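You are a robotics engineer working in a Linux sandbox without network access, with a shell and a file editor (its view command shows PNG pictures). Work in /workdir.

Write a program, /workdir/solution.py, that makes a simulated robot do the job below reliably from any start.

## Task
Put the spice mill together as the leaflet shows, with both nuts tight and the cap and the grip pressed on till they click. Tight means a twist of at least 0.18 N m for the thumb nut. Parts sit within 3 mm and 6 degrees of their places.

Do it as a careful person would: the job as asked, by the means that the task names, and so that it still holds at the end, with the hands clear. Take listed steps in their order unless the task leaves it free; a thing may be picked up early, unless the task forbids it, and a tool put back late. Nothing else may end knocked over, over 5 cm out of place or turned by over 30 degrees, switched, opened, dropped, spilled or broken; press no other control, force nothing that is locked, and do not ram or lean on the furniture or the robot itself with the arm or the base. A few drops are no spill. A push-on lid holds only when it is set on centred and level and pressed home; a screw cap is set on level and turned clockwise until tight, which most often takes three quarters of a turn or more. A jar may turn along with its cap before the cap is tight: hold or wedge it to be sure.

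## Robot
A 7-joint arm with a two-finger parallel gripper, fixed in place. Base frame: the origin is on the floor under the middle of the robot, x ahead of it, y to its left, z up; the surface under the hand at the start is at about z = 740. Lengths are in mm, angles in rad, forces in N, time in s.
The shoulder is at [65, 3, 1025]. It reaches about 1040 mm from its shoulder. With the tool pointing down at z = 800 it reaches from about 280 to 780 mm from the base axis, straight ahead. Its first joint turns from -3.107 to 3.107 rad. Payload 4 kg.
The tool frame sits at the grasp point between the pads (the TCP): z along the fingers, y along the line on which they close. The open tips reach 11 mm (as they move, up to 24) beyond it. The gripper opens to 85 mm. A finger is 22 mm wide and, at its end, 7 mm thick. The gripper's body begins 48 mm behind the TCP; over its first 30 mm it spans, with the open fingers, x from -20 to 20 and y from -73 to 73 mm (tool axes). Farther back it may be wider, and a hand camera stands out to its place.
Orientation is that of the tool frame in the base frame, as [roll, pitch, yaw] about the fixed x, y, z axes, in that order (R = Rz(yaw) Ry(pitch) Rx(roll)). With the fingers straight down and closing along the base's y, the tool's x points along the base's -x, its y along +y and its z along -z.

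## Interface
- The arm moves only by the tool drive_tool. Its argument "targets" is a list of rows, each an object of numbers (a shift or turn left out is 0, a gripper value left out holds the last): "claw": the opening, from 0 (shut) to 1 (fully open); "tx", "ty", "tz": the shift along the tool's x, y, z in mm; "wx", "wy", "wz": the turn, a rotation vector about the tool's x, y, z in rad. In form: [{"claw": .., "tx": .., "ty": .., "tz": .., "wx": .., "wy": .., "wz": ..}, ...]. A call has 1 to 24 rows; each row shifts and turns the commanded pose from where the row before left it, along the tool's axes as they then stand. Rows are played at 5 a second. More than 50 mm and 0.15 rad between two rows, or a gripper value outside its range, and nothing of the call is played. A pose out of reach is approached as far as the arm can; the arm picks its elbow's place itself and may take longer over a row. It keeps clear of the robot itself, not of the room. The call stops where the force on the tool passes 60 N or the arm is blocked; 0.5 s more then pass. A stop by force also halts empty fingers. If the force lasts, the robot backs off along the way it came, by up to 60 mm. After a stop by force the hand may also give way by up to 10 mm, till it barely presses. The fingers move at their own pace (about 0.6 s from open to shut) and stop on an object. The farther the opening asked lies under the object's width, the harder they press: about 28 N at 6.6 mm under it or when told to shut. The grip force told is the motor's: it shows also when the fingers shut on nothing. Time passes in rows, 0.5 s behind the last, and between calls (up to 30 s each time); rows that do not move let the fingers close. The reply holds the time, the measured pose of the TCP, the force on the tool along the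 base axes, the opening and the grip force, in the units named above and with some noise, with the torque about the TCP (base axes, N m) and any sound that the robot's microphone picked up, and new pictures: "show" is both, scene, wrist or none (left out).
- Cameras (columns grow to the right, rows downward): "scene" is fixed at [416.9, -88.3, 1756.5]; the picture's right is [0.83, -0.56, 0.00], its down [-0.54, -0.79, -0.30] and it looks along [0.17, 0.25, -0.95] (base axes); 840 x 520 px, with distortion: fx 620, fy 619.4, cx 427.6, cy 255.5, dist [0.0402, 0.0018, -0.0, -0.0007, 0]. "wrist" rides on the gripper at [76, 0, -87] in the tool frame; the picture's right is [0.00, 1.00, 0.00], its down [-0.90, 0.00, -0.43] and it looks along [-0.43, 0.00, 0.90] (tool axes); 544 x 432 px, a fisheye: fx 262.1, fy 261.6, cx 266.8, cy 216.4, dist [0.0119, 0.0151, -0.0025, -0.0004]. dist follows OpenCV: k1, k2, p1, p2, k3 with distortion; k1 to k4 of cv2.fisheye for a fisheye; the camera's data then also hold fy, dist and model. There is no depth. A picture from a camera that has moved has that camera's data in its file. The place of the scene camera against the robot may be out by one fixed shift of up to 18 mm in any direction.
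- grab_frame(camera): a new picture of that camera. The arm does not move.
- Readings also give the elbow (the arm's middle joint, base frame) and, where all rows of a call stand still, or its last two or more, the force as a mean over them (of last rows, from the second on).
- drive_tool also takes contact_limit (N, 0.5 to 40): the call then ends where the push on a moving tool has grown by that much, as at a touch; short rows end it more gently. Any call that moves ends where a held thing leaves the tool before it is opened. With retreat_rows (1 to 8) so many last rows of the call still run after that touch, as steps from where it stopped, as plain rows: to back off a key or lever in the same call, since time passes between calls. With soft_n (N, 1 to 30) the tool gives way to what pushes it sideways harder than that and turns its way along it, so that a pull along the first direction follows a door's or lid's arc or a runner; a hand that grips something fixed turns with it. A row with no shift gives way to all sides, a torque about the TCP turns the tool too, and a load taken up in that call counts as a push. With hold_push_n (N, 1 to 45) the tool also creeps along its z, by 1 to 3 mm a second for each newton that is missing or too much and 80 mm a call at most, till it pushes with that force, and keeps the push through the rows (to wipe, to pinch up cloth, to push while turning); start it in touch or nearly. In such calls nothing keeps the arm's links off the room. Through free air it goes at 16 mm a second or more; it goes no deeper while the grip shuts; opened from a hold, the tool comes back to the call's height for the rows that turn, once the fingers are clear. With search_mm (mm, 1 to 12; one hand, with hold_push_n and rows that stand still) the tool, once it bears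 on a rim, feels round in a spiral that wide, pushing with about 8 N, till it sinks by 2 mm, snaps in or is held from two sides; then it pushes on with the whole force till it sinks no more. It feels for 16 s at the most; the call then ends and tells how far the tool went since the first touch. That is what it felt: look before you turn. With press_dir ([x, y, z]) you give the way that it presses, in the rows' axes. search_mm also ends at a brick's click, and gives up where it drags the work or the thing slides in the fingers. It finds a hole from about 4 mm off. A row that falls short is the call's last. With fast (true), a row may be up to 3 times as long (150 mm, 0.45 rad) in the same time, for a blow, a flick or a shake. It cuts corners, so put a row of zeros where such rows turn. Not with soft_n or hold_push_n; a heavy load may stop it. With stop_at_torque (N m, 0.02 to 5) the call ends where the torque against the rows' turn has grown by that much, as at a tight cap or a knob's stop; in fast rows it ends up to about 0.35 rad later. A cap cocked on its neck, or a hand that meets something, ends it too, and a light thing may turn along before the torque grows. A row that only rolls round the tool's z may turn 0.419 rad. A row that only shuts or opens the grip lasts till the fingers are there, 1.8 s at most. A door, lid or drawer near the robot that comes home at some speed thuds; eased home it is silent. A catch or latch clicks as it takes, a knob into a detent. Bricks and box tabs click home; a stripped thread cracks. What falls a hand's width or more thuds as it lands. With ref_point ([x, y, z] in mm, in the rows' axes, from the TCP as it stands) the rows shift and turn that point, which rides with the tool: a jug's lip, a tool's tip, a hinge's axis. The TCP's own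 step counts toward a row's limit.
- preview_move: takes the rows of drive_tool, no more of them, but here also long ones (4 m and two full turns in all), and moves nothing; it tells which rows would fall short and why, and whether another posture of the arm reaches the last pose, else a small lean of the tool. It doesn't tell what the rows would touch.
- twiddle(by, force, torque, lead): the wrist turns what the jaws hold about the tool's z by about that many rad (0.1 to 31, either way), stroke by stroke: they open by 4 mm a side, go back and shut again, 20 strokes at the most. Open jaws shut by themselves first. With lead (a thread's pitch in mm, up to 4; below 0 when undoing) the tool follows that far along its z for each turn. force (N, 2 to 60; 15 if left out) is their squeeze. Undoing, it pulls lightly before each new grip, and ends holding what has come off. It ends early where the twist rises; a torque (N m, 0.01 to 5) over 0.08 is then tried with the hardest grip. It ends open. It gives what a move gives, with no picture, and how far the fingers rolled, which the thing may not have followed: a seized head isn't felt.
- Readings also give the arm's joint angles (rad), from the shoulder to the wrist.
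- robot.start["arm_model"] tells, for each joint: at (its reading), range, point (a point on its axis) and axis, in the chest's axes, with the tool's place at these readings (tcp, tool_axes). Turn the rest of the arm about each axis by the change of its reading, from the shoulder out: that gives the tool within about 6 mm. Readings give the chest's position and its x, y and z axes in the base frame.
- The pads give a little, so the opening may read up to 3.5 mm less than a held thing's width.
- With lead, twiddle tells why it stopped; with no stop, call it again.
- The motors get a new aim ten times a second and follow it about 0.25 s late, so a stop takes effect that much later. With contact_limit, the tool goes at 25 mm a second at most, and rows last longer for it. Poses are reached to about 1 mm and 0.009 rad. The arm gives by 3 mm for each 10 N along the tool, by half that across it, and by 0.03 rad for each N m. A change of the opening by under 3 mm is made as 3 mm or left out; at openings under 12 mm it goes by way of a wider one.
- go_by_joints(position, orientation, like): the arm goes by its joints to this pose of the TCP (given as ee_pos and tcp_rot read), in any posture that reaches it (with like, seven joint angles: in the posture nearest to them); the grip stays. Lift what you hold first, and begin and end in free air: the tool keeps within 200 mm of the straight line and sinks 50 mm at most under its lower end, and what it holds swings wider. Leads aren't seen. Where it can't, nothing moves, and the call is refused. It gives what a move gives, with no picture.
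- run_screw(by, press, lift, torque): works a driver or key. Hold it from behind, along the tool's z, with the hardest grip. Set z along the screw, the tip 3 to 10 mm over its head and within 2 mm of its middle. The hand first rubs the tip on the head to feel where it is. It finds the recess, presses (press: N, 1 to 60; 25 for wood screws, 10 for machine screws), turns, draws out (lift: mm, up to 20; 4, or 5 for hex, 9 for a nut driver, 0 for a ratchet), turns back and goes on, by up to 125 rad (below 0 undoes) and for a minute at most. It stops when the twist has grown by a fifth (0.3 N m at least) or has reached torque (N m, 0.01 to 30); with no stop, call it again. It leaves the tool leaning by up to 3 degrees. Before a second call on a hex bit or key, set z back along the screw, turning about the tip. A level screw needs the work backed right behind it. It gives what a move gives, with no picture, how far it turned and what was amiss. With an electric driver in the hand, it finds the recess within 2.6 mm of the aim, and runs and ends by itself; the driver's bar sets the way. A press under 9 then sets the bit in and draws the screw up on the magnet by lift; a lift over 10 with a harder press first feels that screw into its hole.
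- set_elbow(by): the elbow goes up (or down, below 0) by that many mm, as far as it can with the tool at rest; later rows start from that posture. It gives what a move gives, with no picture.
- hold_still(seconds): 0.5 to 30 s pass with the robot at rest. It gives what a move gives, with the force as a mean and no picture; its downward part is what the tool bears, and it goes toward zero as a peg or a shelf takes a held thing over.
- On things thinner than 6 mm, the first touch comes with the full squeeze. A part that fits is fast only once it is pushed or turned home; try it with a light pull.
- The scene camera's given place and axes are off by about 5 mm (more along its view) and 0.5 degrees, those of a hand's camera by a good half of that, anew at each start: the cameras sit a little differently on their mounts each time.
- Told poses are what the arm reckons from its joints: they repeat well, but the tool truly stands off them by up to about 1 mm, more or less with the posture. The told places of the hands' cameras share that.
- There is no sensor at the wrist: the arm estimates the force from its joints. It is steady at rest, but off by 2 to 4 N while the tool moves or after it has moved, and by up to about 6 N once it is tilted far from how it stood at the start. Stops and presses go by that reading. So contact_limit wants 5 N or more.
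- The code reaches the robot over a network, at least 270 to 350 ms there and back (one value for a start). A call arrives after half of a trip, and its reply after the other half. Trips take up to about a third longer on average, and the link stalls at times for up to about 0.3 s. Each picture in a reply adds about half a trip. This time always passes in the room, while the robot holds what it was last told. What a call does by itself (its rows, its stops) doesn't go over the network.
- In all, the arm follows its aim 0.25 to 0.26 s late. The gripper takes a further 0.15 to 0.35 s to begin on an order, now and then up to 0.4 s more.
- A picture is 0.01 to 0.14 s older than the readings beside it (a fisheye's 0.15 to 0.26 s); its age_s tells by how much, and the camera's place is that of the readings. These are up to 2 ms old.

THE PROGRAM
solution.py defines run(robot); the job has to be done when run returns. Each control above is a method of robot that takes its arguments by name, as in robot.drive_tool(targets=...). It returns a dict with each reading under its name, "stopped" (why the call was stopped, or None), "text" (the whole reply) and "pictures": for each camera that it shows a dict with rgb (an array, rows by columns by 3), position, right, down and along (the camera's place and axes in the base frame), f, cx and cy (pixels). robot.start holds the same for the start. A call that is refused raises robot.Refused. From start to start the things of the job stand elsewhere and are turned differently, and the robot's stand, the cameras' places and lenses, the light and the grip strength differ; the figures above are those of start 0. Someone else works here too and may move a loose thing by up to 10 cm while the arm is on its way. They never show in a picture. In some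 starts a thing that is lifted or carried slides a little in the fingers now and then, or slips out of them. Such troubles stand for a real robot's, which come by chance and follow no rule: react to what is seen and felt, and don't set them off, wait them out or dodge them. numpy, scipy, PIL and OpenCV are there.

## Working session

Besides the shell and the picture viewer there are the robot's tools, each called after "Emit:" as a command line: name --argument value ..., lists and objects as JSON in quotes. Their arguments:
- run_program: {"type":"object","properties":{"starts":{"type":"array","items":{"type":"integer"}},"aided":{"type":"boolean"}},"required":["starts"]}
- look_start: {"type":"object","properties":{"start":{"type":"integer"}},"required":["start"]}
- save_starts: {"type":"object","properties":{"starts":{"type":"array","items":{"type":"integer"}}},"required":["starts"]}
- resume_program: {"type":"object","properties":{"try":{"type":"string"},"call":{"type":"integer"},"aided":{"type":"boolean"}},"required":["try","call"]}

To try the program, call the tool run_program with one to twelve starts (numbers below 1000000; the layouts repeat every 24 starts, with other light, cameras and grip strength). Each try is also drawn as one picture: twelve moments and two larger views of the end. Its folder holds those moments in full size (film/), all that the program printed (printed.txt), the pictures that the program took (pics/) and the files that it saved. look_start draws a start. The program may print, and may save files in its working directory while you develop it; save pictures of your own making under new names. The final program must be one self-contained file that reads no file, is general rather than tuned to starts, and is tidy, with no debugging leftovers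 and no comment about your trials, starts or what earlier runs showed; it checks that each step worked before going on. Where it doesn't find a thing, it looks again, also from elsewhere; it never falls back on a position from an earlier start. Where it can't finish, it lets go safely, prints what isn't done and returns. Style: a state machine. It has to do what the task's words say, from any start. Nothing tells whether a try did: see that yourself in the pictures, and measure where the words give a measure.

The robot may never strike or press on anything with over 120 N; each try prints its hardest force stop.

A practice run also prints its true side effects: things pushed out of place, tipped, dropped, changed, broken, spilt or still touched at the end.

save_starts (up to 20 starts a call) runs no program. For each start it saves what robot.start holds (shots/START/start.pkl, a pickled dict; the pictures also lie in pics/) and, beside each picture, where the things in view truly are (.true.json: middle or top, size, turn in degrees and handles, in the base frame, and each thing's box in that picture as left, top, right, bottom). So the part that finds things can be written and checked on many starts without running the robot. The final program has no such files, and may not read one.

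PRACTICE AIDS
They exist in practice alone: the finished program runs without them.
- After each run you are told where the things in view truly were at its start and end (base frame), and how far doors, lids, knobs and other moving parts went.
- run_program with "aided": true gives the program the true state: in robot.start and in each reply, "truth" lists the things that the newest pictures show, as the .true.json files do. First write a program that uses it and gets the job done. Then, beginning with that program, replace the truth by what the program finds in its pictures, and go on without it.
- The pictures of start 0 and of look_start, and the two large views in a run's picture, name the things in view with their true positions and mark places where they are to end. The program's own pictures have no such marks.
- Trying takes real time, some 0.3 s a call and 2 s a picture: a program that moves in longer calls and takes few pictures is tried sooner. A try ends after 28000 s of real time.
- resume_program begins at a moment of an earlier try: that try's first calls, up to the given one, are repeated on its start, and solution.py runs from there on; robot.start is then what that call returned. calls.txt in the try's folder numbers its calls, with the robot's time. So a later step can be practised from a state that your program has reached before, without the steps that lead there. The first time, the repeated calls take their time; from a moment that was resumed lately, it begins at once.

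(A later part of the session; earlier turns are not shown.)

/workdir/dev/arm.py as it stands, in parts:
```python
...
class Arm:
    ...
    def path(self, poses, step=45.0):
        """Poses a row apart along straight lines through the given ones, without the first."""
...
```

```bash
cd /workdir/dev; cat lib.py | head -120; python - <<'E'
from PIL import Image, ImageDraw
import glob,os
fs=sorted(glob.glob('../runs/041_start299/pics/*_wrist.png'))
print([os.path.basename(f)[:3] for f in fs])
sel=[f for f in fs if 42<=int(os.path.basename(f)[:3])<=116]
W,H=408,324
im=Image.new('RGB',(W*4,H*((len(sel)+3)//4)))
for i,f in enumerate(sel):
    a=Image.open(f).resize((W,H)); ImageDraw.Draw(a).text((5,5),os.path.basename(f)[:3],fill='yellow'); im.paste(a,(W*(i%4),H*(i//4)))
im.save('m1.png')
E
```

```text
import pickle, json, glob, time, os
_d=os.path.dirname(os.path.abspath(__file__))
for _f in ('geo0.py','parts.py','sight.py','arm.py','bench.py','job.py'):
    if os.path.exists(_d+'/'+_f): exec(compile(open(_d+'/'+_f).read(),_f,'exec'))
np.set_printoptions(precision=2,suppress=True,linewidth=170)
NAMES={'spice mill body':'body','spice catcher':'drawer','mill deck':'deck','grinding ring':'ring','grinding spindle':'spindle','brass hopper':'hopper','hopper cover':'cover','red collar':'collar','crank arm':'arm','thumb nut':'nut','spindle cap':'cap','crank grip':'grip','blue mill tray':'blue tray','teal mill tray':'teal tray'}
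def loadpics(run,cam='wrist'):
    out={}
    for f in sorted(glob.glob(_d+'/../runs/%s*/pics/*_%s.png'%(run,cam))):
        d=json.load(open(f[:-3]+'json')); d['rgb']=cv2.imread(f)[:,:,::-1]; out[int(f.split('/')[-1].split('_')[0])]=d
    return out
from mont import montage
CAM=Pose(LENS,square_up(np.array([[0,1,0],[-0.902,0,-0.4315],[-0.4315,0,0.902]]).T))
def wview(pic,mount=None,opening=85):
    v=View(pic,mount); v.tool=v.told@CAM.inv(); v.hand=hand_shape(opening); return v
def truth(i):
    return [t for t in json.load(open(_d+'/../shots/%d/pics/000_scene.true.json'%(i%24)))['things'] if t['name'] in NAMES]
def overlay(v,things,scale=3,crop=True,others=(),pad=12):
    im=cv2.resize(v.rgb[:,:,::-1].clip(0,255).astype(np.uint8),None,fx=scale,fy=scale,interpolation=cv2.INTER_CUBIC); U=[]
    for t in things:
        P,T=seen_edges(v,t,[o for o in list(things)+list(others) if o is not t]); uv=v.pixels(t.pose(P)); U.append(uv)
        for u in uv: cv2.circle(im,tuple(np.round((u+0.5)*scale-0.5).astype(int)),1,(0,255,0),-1)
    U=np.vstack(U) if U else []
    if crop and len(U):
        lo=(np.maximum(U.min(0)-pad,0)*scale).astype(int); hi=((U.max(0)+pad)*scale).astype(int); im=im[lo[1]:hi[1],lo[0]:hi[0]]
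    return im[::-1,::-1].copy()
exec(open(_d+'/devtail.py').read().split('_STATES = {}')[0].replace('np.set_printoptions','(lambda **k:0)'))
class Run:
    def __init__(s,name):
        s.dir=(glob.glob(_d+'/../runs/'+name.rstrip('*'))+glob.glob(_d+'/../runs/%s'%name))[0]; s.states,s.shots,s.truth=pickle.load(open(s.dir+'/states.pkl','rb'))
        s.files={}
        for f in sorted(glob.glob(s.dir+'/pics/*_wrist.json')):
            if f.endswith('true.json'): continue
            d=json.load(open(f))
            for n,sh in s.shots.items():
                if np.allclose(sh[3],d['position'],atol=0.06) and n not in s.files: s.files[n]=f; break
    def state(s,n):
        k=[k for k in s.states if k[0]<=n][-1]; return _dec(s.states[k])
    def view(s,n,mount=None):
        d=json.load(open(s.files[n])); d['rgb']=cv2.imread(s.files[n][:-4]+'png')[:,:,::-1]
        v=View(d,mount or s.state(n+3)['arm']['mount']); p,r,o,_=s.shots[n]
        v.tool=Pose(p,Rotation.from_euler('xyz',r).as_matrix()); v.hand=hand_shape(int(np.clip(round(o),0,85))); return v
    def true(s,n):
        return [t for t in s.truth[n] if t['name'] in NAMES]
def trace(*a): pass
def mkjob(r,k):
    st=_dec(r.states[k]); j=Job.__new__(Job); vars(j).update(st['job']); j.arm=Arm.__new__(Arm); vars(j.arm).update(st['arm']); j.bench=Bench(); vars(j.bench).update(st['bench'])
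    if j.bench.frame is None and len(j.bench.trays)==2: j.bench.set_frame()
    if j.part is not None:
        j.part=next((t for t in j.bench.loose if t.kind==j.part.kind and np.allclose(t.pose.p,j.part.pose.p)),j.part)
    return j
@functools.lru_cache(None)
def layout(i):
    T={}
    for d in glob.glob(_d+'/../shots/*'):
        if int(d.split('/')[-1])%24==i%24:
            for f in glob.glob(d+'/pics/*.true.json'):
                ts=[t for t in json.load(open(f))['things'] if t['name'] in NAMES]
                for k in set(t['name'] for t in ts):
                    got=[t for t in ts if t['name']==k]
                    if len(got)>len(T.get(NAMES[k],[])): T[NAMES[k]]=got
    return T
def runs(*pre):
    return [os.path.basename(d) for p in pre for d in sorted(glob.glob(_d+'/../runs/%s*'%p)) if os.path.exists(d+'/states.pkl')]
['000', '003', '004', '006', '007', '009', '010', '012', '013', '015', '016', '025', '031', '032', '042', '050', '051', '064', '065', '067', '068', '075', '094', '098', '099', '100', '108', '112', '113', '115', '116', '123', '136', '140', '141', '143', '144', '151', '163', '175', '179', '180', '181', '183', '189', '201', '214', '218', '219', '220', '221', '228', '240', '252', '256', '257', '258', '259', '269', '270', '271', '272', '279', '291', '295', '296', '297', '298', '304', '316', '320']
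```

View /workdir/dev/m1.png

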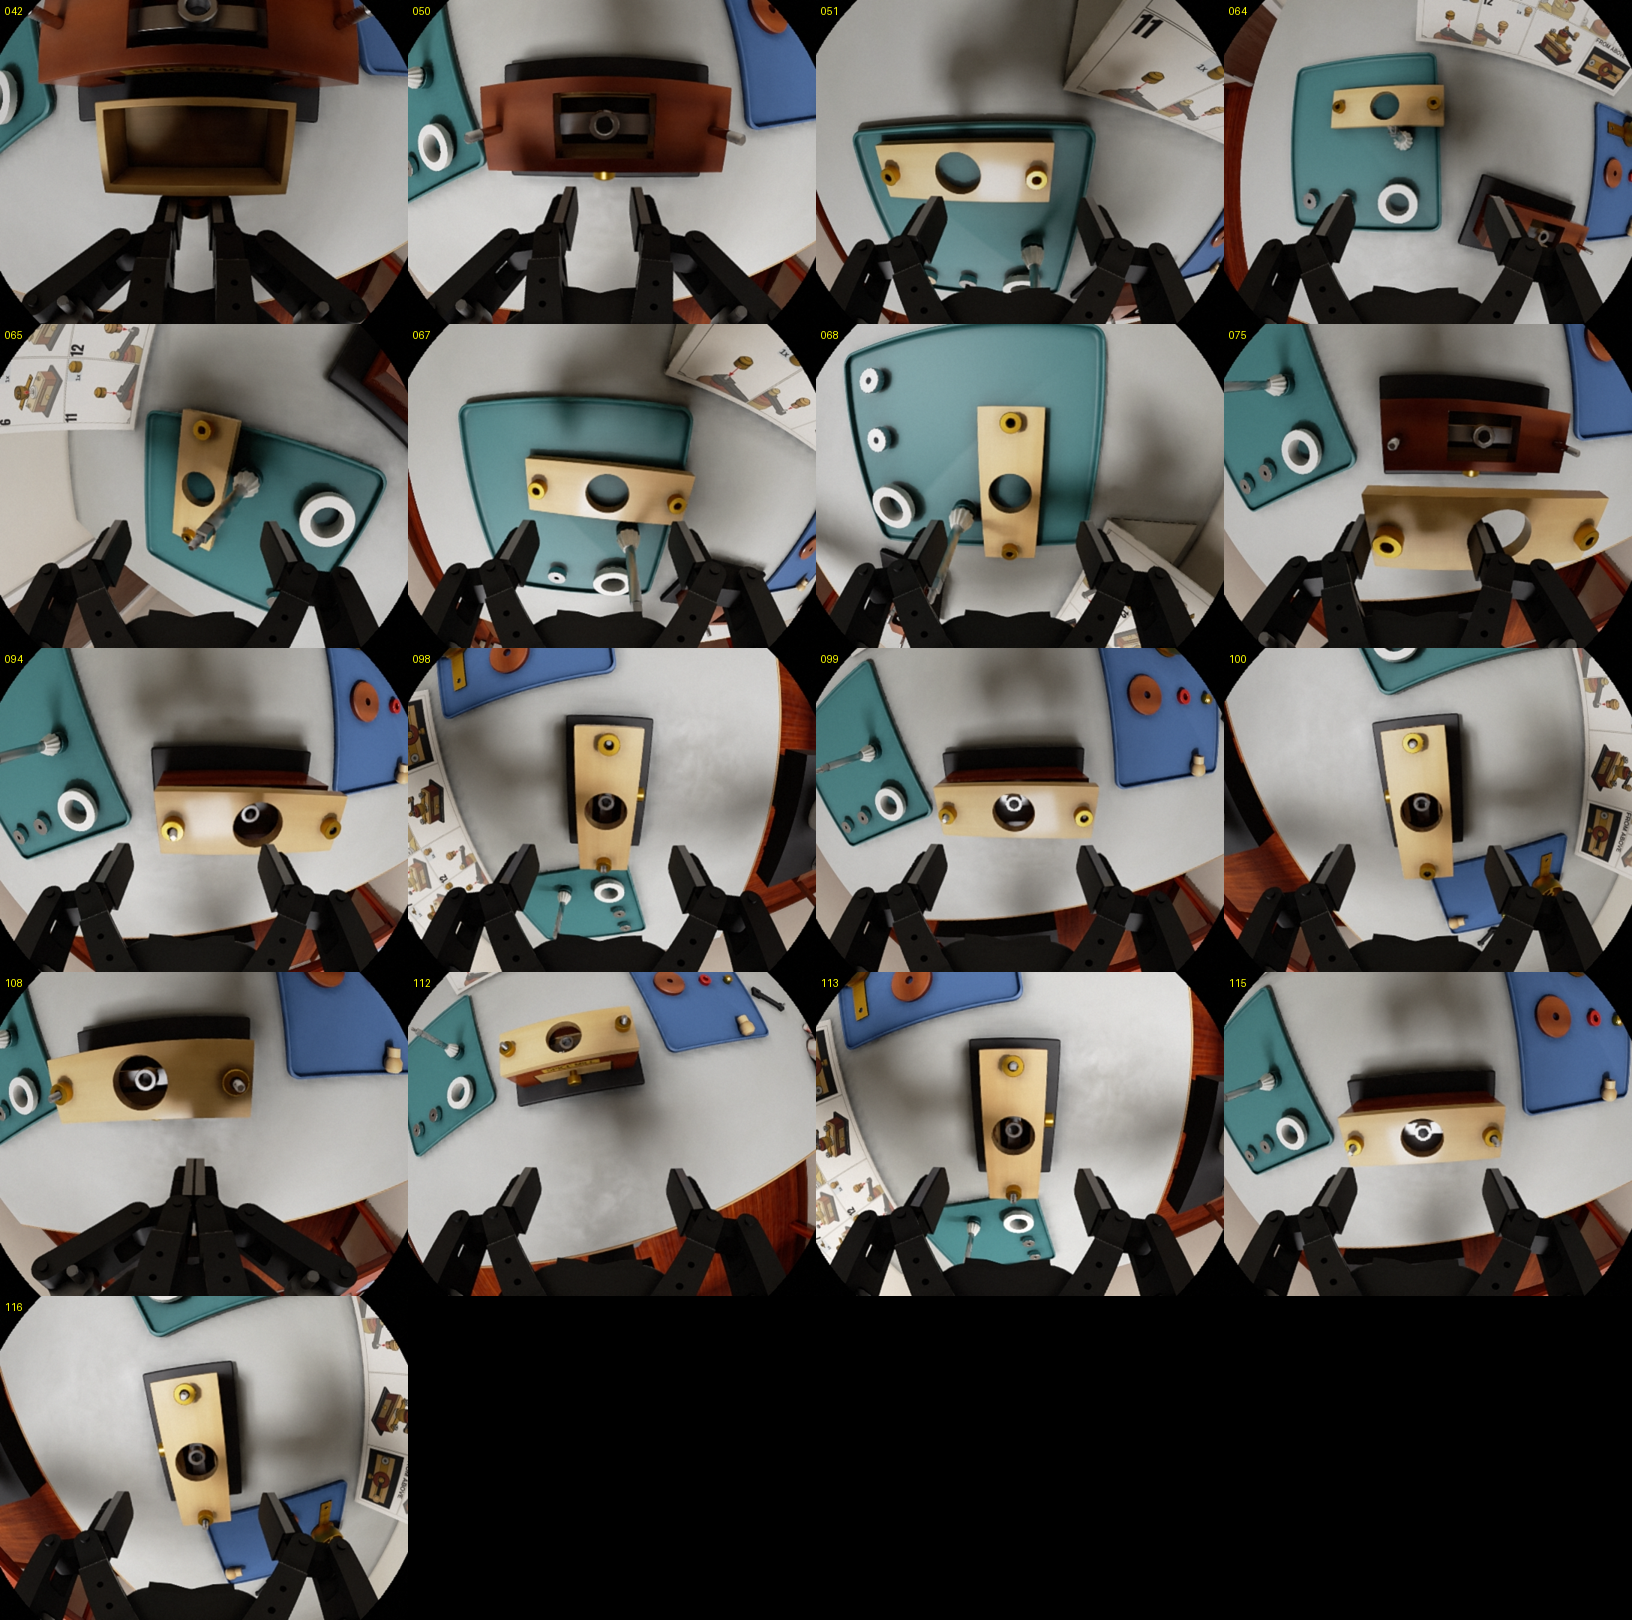

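```bash
cd /workdir/dev; python - <<'E'
from PIL import Image, ImageDraw
import glob,os
fs=sorted(glob.glob('../runs/041_start299/pics/*_wrist.png'))
sel=[f for f in fs if int(os.path.basename(f)[:3]) in (123,136,140,143,151,163,175,180,189,201,214,228,240,279,304,320)]
W,H=408,324
im=Image.new('RGB',(W*4,H*((len(sel)+3)//4)))
for i,f in enumerate(sel):
    a=Image.open(f).resize((W,H)); ImageDraw.Draw(a).text((5,5),os.path.basename(f)[:3],fill='yellow'); im.paste(a,(W*(i%4),H*(i//4)))
im.save('m2.png')
E
sed -n 1,420p job.py
```

```text
# ---------------------------------------------------------------- the job

# A step of the leaflet: the part, its seat on the body, the length of its straight way in, how far above the seat
# it stops until it is screwed or pressed home, the part that guides it, and the point of that part which it meets.
Step = collections.namedtuple('Step', 'name kind seat way_in proud guide mouth', defaults=(0, 'body', None))
SPINDLE_TIP = (0, 0, 112)
CAP_TOP = 182.7
STEPS = [
    Step('body', 'body', None, 0),
    Step('spice catcher', 'drawer', (0, -3, 13.8), 52),
    Step('deck', 'deck', (0, 0, 69.8), 34),
    Step('grinding ring', 'ring', (0, 0, 71.8), 10, 0, 'deck', (0, 0, 12)),
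    Step('spindle', 'spindle', (0, 0, 56), 36),
    Step('hopper', 'hopper', (0, 0, 91.8), 85, 0, 'spindle', SPINDLE_TIP),
    Step('first thumb nut', 'nut', (-STUD, 0, 95.7), 8, 6),
    Step('second thumb nut', 'nut', (STUD, 0, 95.7), 8, 6),
    Step('hopper cover', 'cover', (0, 0, 135.8), 41, 0, 'spindle', SPINDLE_TIP),
    Step('red collar', 'collar', (0, 0, 145.8), 31, 0, 'spindle', SPINDLE_TIP),
    Step('crank arm', 'arm', (0, 0, 155.8), 21, 0, 'spindle', SPINDLE_TIP),
    Step('spindle cap', 'cap', (0, 0, 165.7), 11, 3, 'spindle', SPINDLE_TIP),
    Step('crank grip', 'grip', (CRANK, 0, 165.7), 13, 6, 'arm', (CRANK + 0.4, 0, 22)),
]
SEARCH_ORDER = ['body', 'deck', 'hopper', 'drawer', 'ring', 'cover', 'arm', 'spindle', 'grip', 'nut', 'collar', 'cap']
STEEPEST = {'body': 0.0, 'nut': 0.0, 'cap': 0.31, 'grip': 0.31, 'spindle': 0.9}
# How a part is pushed in: the force, how far past its seat the tool aims, and how short of the seat is near enough.
PUSHES = {'drawer': (7, 0, 2), 'spindle': (9, 3.5, 6.5), 'nut': (7, 3, 6), 'cap': (9, 3.5, 2), 'grip': (7, 0, 4)}
# The crank hangs down by its play on the square, and gives way so easily that a grip which misses the pin
# holds the tool back by little more than this.
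CRANK_DROOP, PIN_MISSED = 0.044, 0.85
# A nut that is held wider than this is held on the crests of its knurl, and would roll off them.
KNURL_CRESTS, KNURL_PITCH = 24.8, math.pi / 6
# How far beside its stud or pin a part is set, try by try, until it goes on.
NUDGES = [(0, 0, 0), (0, -0.8, 0), (0, 0.8, 0), (-0.8, 0, 0), (0.8, 0, 0)]
# How a fallen part is let go to right it: its tilt, and its height above the table.
RIGHTINGS = [(0, 0), (0, 6), (0.3, 6), (1.42, 10), (math.pi / 2, 6), (math.pi / 2, 14)]
TIGHT, TIGHTEN_TO = 0.18, 0.3
SURE = 0.38
MOST_SETBACKS, MOST_PICKS = 12, 16


def drooped(pose, angle):
    """The crank's pose when its far end hangs down by an angle and lifts its hub a little."""
    return pose @ Pose(UP * 9 * angle, turn(Y * angle))


class State(enum.Enum):
    ORIENT = enum.auto()
    SURVEY = enum.auto()
    CALIBRATE = enum.auto()
    LOCATE = enum.auto()
    EXAMINE = enum.auto()
    NUDGE = enum.auto()
    PICK = enum.auto()
    LIFT = enum.auto()
    SET_DOWN = enum.auto()
    AIM = enum.auto()
    INSERT = enum.auto()
    THREAD = enum.auto()
    SCREW = enum.auto()
    PRESS = enum.auto()
    PINCH = enum.auto()
    CHECK = enum.auto()
    FIND_MILL = enum.auto()
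    RECOVER = enum.auto()
    GIVE_UP = enum.auto()
    FINISH = enum.auto()
    DONE = enum.auto()


FASTENING = {'cap': State.PRESS, 'grip': State.PINCH}


class Job:
    """The state machine. Each state is the method of the same name, which returns the next state."""

    def __init__(self, robot):
        self.robot, self.arm, self.bench = robot, Arm(robot), Bench()
        self.state, self.failed, self.calibrated = State.ORIENT, None, False
        self.setbacks, self.picks, self.misses = (collections.Counter() for _ in range(3))
        self.last_seen, self.origin = None, None
        self.part, self.plan, self.held, self.staging = None, None, None, False
        self.place, self.seat, self.views, self.square = None, None, [], 0.0
        self.tight, self.mill_lost = False, False

    def run(self):
        while self.state is not State.DONE:
            trace(self)
            try:
                self.state = getattr(self, self.state.name.lower())()
            except (Setback, self.robot.Refused, ValueError) as setback:
                print(f'{self.step.name}: {setback}')
                trace('SETBACK', setback, __import__('traceback').format_exc() if isinstance(setback, ValueError) else '')
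                self.setbacks[self.step] += 1
                self.failed = self.state
                self.state = State.RECOVER if self.setbacks[self.step] <= MOST_SETBACKS else State.GIVE_UP

    # ------------------------------------------------------------ what is known

    @property
    def step(self):
        return STEPS[min(len(self.bench.mill), len(STEPS) - 1)]

    @property
    def body(self):
        return self.bench.mill[0].pose

    @property
    def way(self):
        """The direction in which the step's part goes in."""
        return self.body.R[:, 1] if self.step.kind == 'drawer' else -UP

    @property
    def headroom(self):
        """How high the step's part is raised off the table; the spindle stands in a socket."""
        return 38 if self.step.kind == 'spindle' else 28

    @property
    def clicked(self):
        """Whether the step's part has snapped on; the cap pops when it comes off again."""
        heard = self.arm.heard
        return heard['snap'] > (0 if self.step.kind == 'grip' else heard['pop'])

    @property
    def fast(self):
        """Whether the step's part has been fastened, if it needs to be."""
        return {'nut': self.tight, 'cap': self.clicked, 'grip': self.clicked}.get(self.step.kind, True)

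    def missing(self):
        wanted = collections.Counter(step.kind for step in STEPS)
        wanted.subtract(t.kind for t in self.bench.things())
        return [kind for kind in SEARCH_ORDER for _ in range(wanted[kind])]

    def load(self, tool=None):
        return Thing(self.step.kind, (tool or self.arm.pose) @ self.held)

    def holding(self):
        return self.held is not None and self.arm.reading['opening'] > self.plan.grasp.hold.width - 5

    def insist_on_load(self):
        if not self.holding():
            raise Setback('it has slipped out of the fingers')

    # ------------------------------------------------------------ moving about

    def travel(self, goal, **options):
        """Go to a pose over whatever stands in between; a load is kept as low as it can be."""
        arm, bench = self.arm, self.bench
        points = bench.points()
        bulks = [(hand_shape(85 if self.held is None else arm.opening), Pose())]
        if self.held is not None:
            shape = SHAPES[self.step.kind]
            bulks.append((Boxes(shape.lo, shape.hi), self.held))

        def raised(pose, z):
            return arm.drawn_in(pose.shifted(UP * (z - pose.p[2])))

        def clear_height(pose, lowest):
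            return next((z for z in lowest + np.arange(0, 300, 12)
                         if all(bench.room(bulk, raised(pose, z) @ place, points) > 11 for bulk, place in bulks)),
                        lowest + 300)

        line = [arm.aim] + arm.path([arm.aim, raised(goal, arm.aim.p[2])], 22)
        ends = arm.aim.p[2], goal.p[2]
        z = np.array([clear_height(pose, max(ends) if self.held is None else min(ends)) for pose in line])
        z[0], z[-1] = max(z[0], ends[0]), max(z[-1], ends[1])
        z = np.max([z, np.r_[z[1:], z[-1]], np.r_[z[0], z[:-1]]], axis=0)
        z = np.minimum(np.maximum.accumulate(z), np.maximum.accumulate(z[::-1])[::-1])
        if self.held is None:
            line, z = [line[0], line[-1]], [z.max()] * 2
        corners = [arm.aim] + [raised(pose, height) for pose, height in zip(line, z)] + [goal]
        arm.run([arm.drawn_in(pose) for pose in arm.path(corners, 45 if self.held is None else 25)], **options)

    def look_from(self, pose):
        self.travel(pose, opening=85 if self.held is None else None, still=2, show='wrist')
        return self.arm.view()

    def vantage(self, target, distances, towards, roll=0.0):
        """A picture of a target from the first of the given distances and leans that is in reach and has room."""
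        arm, points = self.arm, self.bench.points()
        poses = [arm.viewpoint(target, distance, np.cross(toward, UP), roll)
                 for distance in distances for toward in towards]
        clear = (p for p in poses if arm.reaches(p) and self.bench.room(hand_shape(85), p, points) > 19)
        pose = next(clear, None)
        return pose and self.look_from(pose)

    def overview(self, place):
        """A picture from well above a place on the table."""
        arm = self.arm
        out = level(arm.azimuth(place))
        target = np.array([*place[:2], TABLE]) - 70 * out
        return (self.vantage(target, (285, 320, 360), [lean * out for lean in (0.44, 0.2, 0.0, 0.6)])
                or self.look_from(arm.drawn_in(arm.viewpoint(target, 380, np.zeros(3), 0.0))))

    def release(self):
        """Let go of the part and draw the hand back for a picture."""
        arm = self.arm
        self.part, self.held = self.load(), None
        self.bench.loose.insert(0, self.part)
        self.last_seen = self.part.middle
        arm.grip(self.plan.opening)
        arm.go(backed_off(arm.aim, 45), step=15, still=2, show='wrist')

    def depth_in_mill(self, part):
        """How far a part has to be drawn back along its way in to be clear of the mill."""
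        if self.place is None:
            return 0.0
        off = part.pose.p - (self.body @ self.place).p
        return max(off @ self.way + self.step.way_in + 13, 0.0) * (np.linalg.norm(np.cross(off, self.way)) < 15)

    def withdraw(self):
        arm, depth = self.arm, self.depth_in_mill(self.load())
        if depth:
            arm.follow(arm.path([arm.aim, arm.aim.shifted(-self.way * depth)], 5))

    def draw_back(self):
        """Take the hand, and the part if it still holds it, out of where it has stopped."""
        arm = self.arm
        slipped = 'left the tool' in (arm.reading.get('stopped') or '')
        arm.follow([], still=2)
        if self.holding() and not slipped:
            self.withdraw()
        else:
            if self.held is not None:
                self.last_seen, self.held = arm.pose.p, None
            if self.plan and arm.opening < self.plan.opening:
                arm.grip(self.plan.opening)
            arm.follow(arm.path([arm.aim, arm.drawn_in(backed_off(arm.aim, 40))], 10), still=1)
        self.untwist()

    def untwist(self):
        arm = self.arm
        if arm.twisted:
            arm.rise(TABLE + 290)
            arm.straighten(arm.azimuth(arm.aim.p))

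    def put_back(self):
        """Change the plan to laying the part down as it is held, on a free spot or else where it came from."""
        arm, bench, load = self.arm, self.bench, self.load()
        goals = [resting(load.kind, turn(UP * (arm.azimuth(p) - arm.azimuth(load.middle))) @ load.pose.R, p, p[2]).pose
                 for p in self.staging_spots(load) if load.kind != 'spindle']
        free = (goal for goal in goals if arm.reaches(goal @ self.held.inv())
                and hand_shape(round(self.plan.opening)).gap((self.held @ goal.inv())(bench.points())) > 10)
        self.plan, self.staging = self.plan._replace(goal=next(free, self.origin)), True
        return State.SET_DOWN

    # ------------------------------------------------------------ states

    def orient(self):
        """Find the trays with either camera and take an elbow-up posture between them."""
        arm, bench = self.arm, self.bench
        views = [View(self.robot.start['pictures']['scene']), arm.view()]
        for aside in (0.0, -0.9, 0.9, 0.0):
            for kind, view in itertools.product(('teal tray', 'blue tray'), views):
                found = Bench().search(view, kind, rests(kind), arm.shoulder, 880)
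                if found and found.match > (bench.trays[kind].match if kind in bench.trays else 0.2):
                    bench.trays[kind] = found
            trace('trays', [(t.pose.p, t.match) for t in bench.trays.values()])
            if len(bench.trays) == 2:
                bench.set_frame()
                arm.straighten(arm.azimuth(bench.frame.p))
                return State.SURVEY
            arm.straighten(aside)
            views = [View(self.robot.grab_frame(camera='scene')['pictures']['scene']),
                     self.look_from(arm.posed(arm.aim.p + 150 * level(aside), np.cross(0.4 * level(aside), UP), 0.0))]
        raise Setback('the trays are not in sight')

    def survey(self):
        """Look over the table until every part that is still loose has been seen."""
        bench = self.bench
        teal, blue = bench.trays['teal tray'], bench.trays['blue tray']
        further = list(bench.frame([[x, y, 0] for x in (-250, -20) for y in (-480, -240, 0, 240, 480)]))
        if self.calibrated:
            further.sort(key=lambda p: np.linalg.norm(p - self.last_seen))
            rounds = [[p] for p in [self.last_seen] + further]
        else:
            further.sort(key=lambda p: np.linalg.norm(p - blue.pose.p))
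            rounds = [[teal.pose.p, bench.frame.p, blue.pose.p]] + [[p] for p in further[1:]]
        leads = []
        for number, spots in enumerate(rounds):
            views = [self.overview(p) for p in spots]
            self.views += views * (not self.calibrated)
            if self.calibrated:
                bench.follow_trays(views[0])
            elif len(views) > 1:
                for old, view in ((teal, views[0]), (blue, views[2])):
                    bench.trays[old.kind] = bench.search(view, old.kind, rests(old.kind), old.middle, 80) or old
                bench.set_frame()
            leads += self.take_stock(views)
            wanted = [kind for kind in self.missing() if kind == self.step.kind or number < 3]
            if not wanted:
                return State.LOCATE if self.calibrated else State.CALIBRATE
        if not leads:
            raise Setback('it is nowhere in sight')
        bench.loose.insert(0, max(leads, key=lambda t: t.match))
        return State.LOCATE

    def take_stock(self, views):
        """Add the missing parts that the pictures show to the loose ones; tells of unsure sightings of the step's."""
        bench, leads = self.bench, []
        for kind in self.missing():
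            ways = rests(kind) if self.calibrated else rests(kind)[:2 if kind == 'grip' else 1]
            fits = [bench.search(view, kind, ways, view.place.p, 280) for view in views]
            best = max(filter(None, fits), key=lambda t: t.match, default=None)
            trace('search', kind, best and (best.middle, best.match, best.pose.tilt))
            if best and best.match > SURE + 0.12 * len(bench.false_leads):
                bench.loose.insert(0 if self.calibrated else len(bench.loose), best)
            elif best and best.match > 0.2 and kind == self.step.kind and self.calibrated:
                leads.append(best)
        return leads

    def calibrate(self):
        """Look at the body from all sides, to tell its front from its back and to place the camera on its mount."""
        arm, bench = self.arm, self.bench
        body = next(t for t in bench.loose if t.kind == 'body')
        others, target = bench.things(but=body), body.pose((0, 0, 55))
        out = level(arm.azimuth(target))
        side = np.cross(UP, out)
        inward = body.pose.R[:, 1] * math.copysign(1, body.pose.R[:, 1] @ out)
        round_trip = [(-2.2, -0.3 * out), (-1.2, 0.3 * side), (0.0, 0.45 * out), (1.2, -0.3 * side), (2.2, 0.15 * out),
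                      (np.clip(wrap(heading(-inward) - heading(out)), -2.1, 2.1), 0.25 * inward)]
        views = [self.vantage(target, (195, 220, 250), [toward + extra * out for extra in (0, 0.15, 0.3, 0.5)], roll)
                 for roll, toward in sorted(round_trip, key=lambda stop: stop[0])]
        views = [view for view in views if view]
        arm.mount, found = fit_mount(views, body.at(upright([*body.pose.p[:2], TABLE], body.pose.yaw)), others)
        if not faces_right_way(views, found):
            arm.mount, found = fit_mount(views, found.at(found.pose.turned(UP * math.pi)), others)
        trace('mount', len(views), arm.mount.p, turn_of(arm.mount.R) * 1000, found.pose.p, math.degrees(found.pose.yaw), found.match)
        if found.match < SURE:
            bench.loose = others
            raise Setback('it is not where it was seen')
        for view in self.views:
            view.place = view.told @ arm.mount

        def view_of(thing):
            return min(self.views, key=lambda view: np.linalg.norm(view.place.p - thing.middle))

        def refit(thing):
            thing = resting(thing.kind, thing.pose.R, thing.middle, bench.floor_at(thing.middle))
            better = spot(view_of(thing), [thing], 8, keep=1)[0]
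            return better if better.match > 0.25 else thing

        bench.trays = {kind: fit_outline(view_of(tray), tray) for kind, tray in bench.trays.items()}
        bench.set_frame()
        bench.loose = [found] + [refit(t) for t in others]
        if self.missing() or min(t.match for t in bench.loose) < 0.5:
            bench.loose = [found]
            self.take_stock(self.views)
        bench.sockets = [Thing('socket', Pose(t.pose.p)) for t in bench.loose if t.kind == 'spindle']
        trace('bench', [(t.kind, t.middle, round(t.match, 2)) for t in [*bench.trays.values(), *bench.loose]])
        self.calibrated, self.views = True, []
        return State.LOCATE

    def workplaces(self, body):
        """Free places for the body within easy reach, its front towards the robot; the best first."""
        arm, bench = self.arm, self.bench
        footprint = Boxes([(-95, -55, 0), (-60, -135, 0)], [(95, 55, 200), (60, -55, 200)])
        rims = np.vstack([t.pose(t.shape.edge_points) for t in bench.trays.values()])
        parts = np.vstack([t.points for t in bench.things(but=body)])
        places = []
        for x, y, askew in itertools.product(range(-280, -60, 15), range(-120, 121, 15), (0, -0.3, 0.3)):
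            p = bench.frame((x, y, 0))
            radius = np.linalg.norm((p - arm.shoulder)[:2])
            places.append((abs(radius - 500) + 0.3 * abs(y) + 150 * abs(askew),
                           upright(p, arm.azimuth(p) - math.pi / 2 + askew)))
        free = ([pose] for _, pose in sorted(places, key=lambda place: place[0])
                if footprint.gap(pose.inv()(rims)) > 15 and footprint.gap(pose.inv()(parts), 40) > 35)
        return itertools.islice(free, 40)

    def staging_spots(self, part):
        """A few free spots near a part where it can be put down and taken up again."""
        bench = self.bench
        points = bench.points(but=part)[:, :2]
        spots = []
        for p in sorted(bench.grid(part.middle, 450, 25), key=lambda p: np.linalg.norm(p - part.middle)):
            x, y, _ = bench.frame.inv()(p)
            if (420 < np.linalg.norm((p - self.arm.shoulder)[:2]) < 620 and x > -310 and abs(y) < 400
                    and all(np.linalg.norm(p - q) > 90 for q in spots)
                    and np.linalg.norm(points - p[:2], axis=1).min() > part.shape.radius + 35):
                spots.append(p)
        return spots[:4]

    def staging_poses(self, part):
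        """Sets of poses in which a part can be let go on a free spot, those that leave it nearest to upright first;
        the last ones leave it as it lies, but turned more handily."""
        kind, spots = part.kind, self.staging_spots(part)
        spins = [turn(UP * k * math.pi / 12) for k in range(24)]
        stages = [([turn(Y * tilt) @ spin for spin in spins], drop) for tilt, drop in RIGHTINGS
                  if kind != 'spindle' and (tilt + 0.5 < part.pose.tilt or tilt == drop == 0)]
        if part.pose.tilt > 0.6:
            stages.append(([turn(-UP * heading(part.pose.R[:, 2])) @ part.pose.R], 0))
        for (turns, drop), p in itertools.product(stages, spots):
            out = self.arm.azimuth(p)
            if turns[0][2, 2] < 0.99:
                turns = [turn(UP * (out + aside)) @ R for aside in (-2.0, 2.0) for R in turns]
            elif REPEATS.get(kind) == 1:
                turns = [turn(UP * (out - math.pi / 2 + aside)) for aside in spread(-1.2, 1.2, 0.25)]
            yield [resting(kind, R, p, p[2] + drop).pose for R in turns]

    def choose_plan(self, part):
        """Plan to take a part straight to its seat, else to stand it up nearer, else to lay it down more handily;
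        tells whether there is a way."""
        arm, bench, kind = self.arm, self.bench, part.kind
        yaws = (self.square, self.square - math.copysign(math.pi / 2, self.square)) if kind == 'arm' else (0,)
        seats = [alike(kind, self.body @ upright(self.step.seat, yaw)) for yaw in yaws if kind != 'body']
        self.plan = plan_move(arm, bench, part, seats, STEEPEST.get(kind, 0.6) + 0.02, HOLDS[kind])
        self.staging = self.plan is None
        if self.staging:
            spots, steepest = (self.workplaces(part), 0.6) if kind == 'body' else (self.staging_poses(part), 0.75)
            self.plan = plan_move(arm, bench, part, spots, steepest, HOLDS[kind] + SPARE_HOLDS.get(kind, []))
        return self.plan is not None

    def locate(self):
        """Find the step's part exactly, from just above where the fingers will take it."""
        bench = self.bench
        if self.step.kind in self.missing():
            return State.SURVEY
        part = next(t for t in bench.loose if t.kind == self.step.kind)
        if part.kind == 'arm':
```

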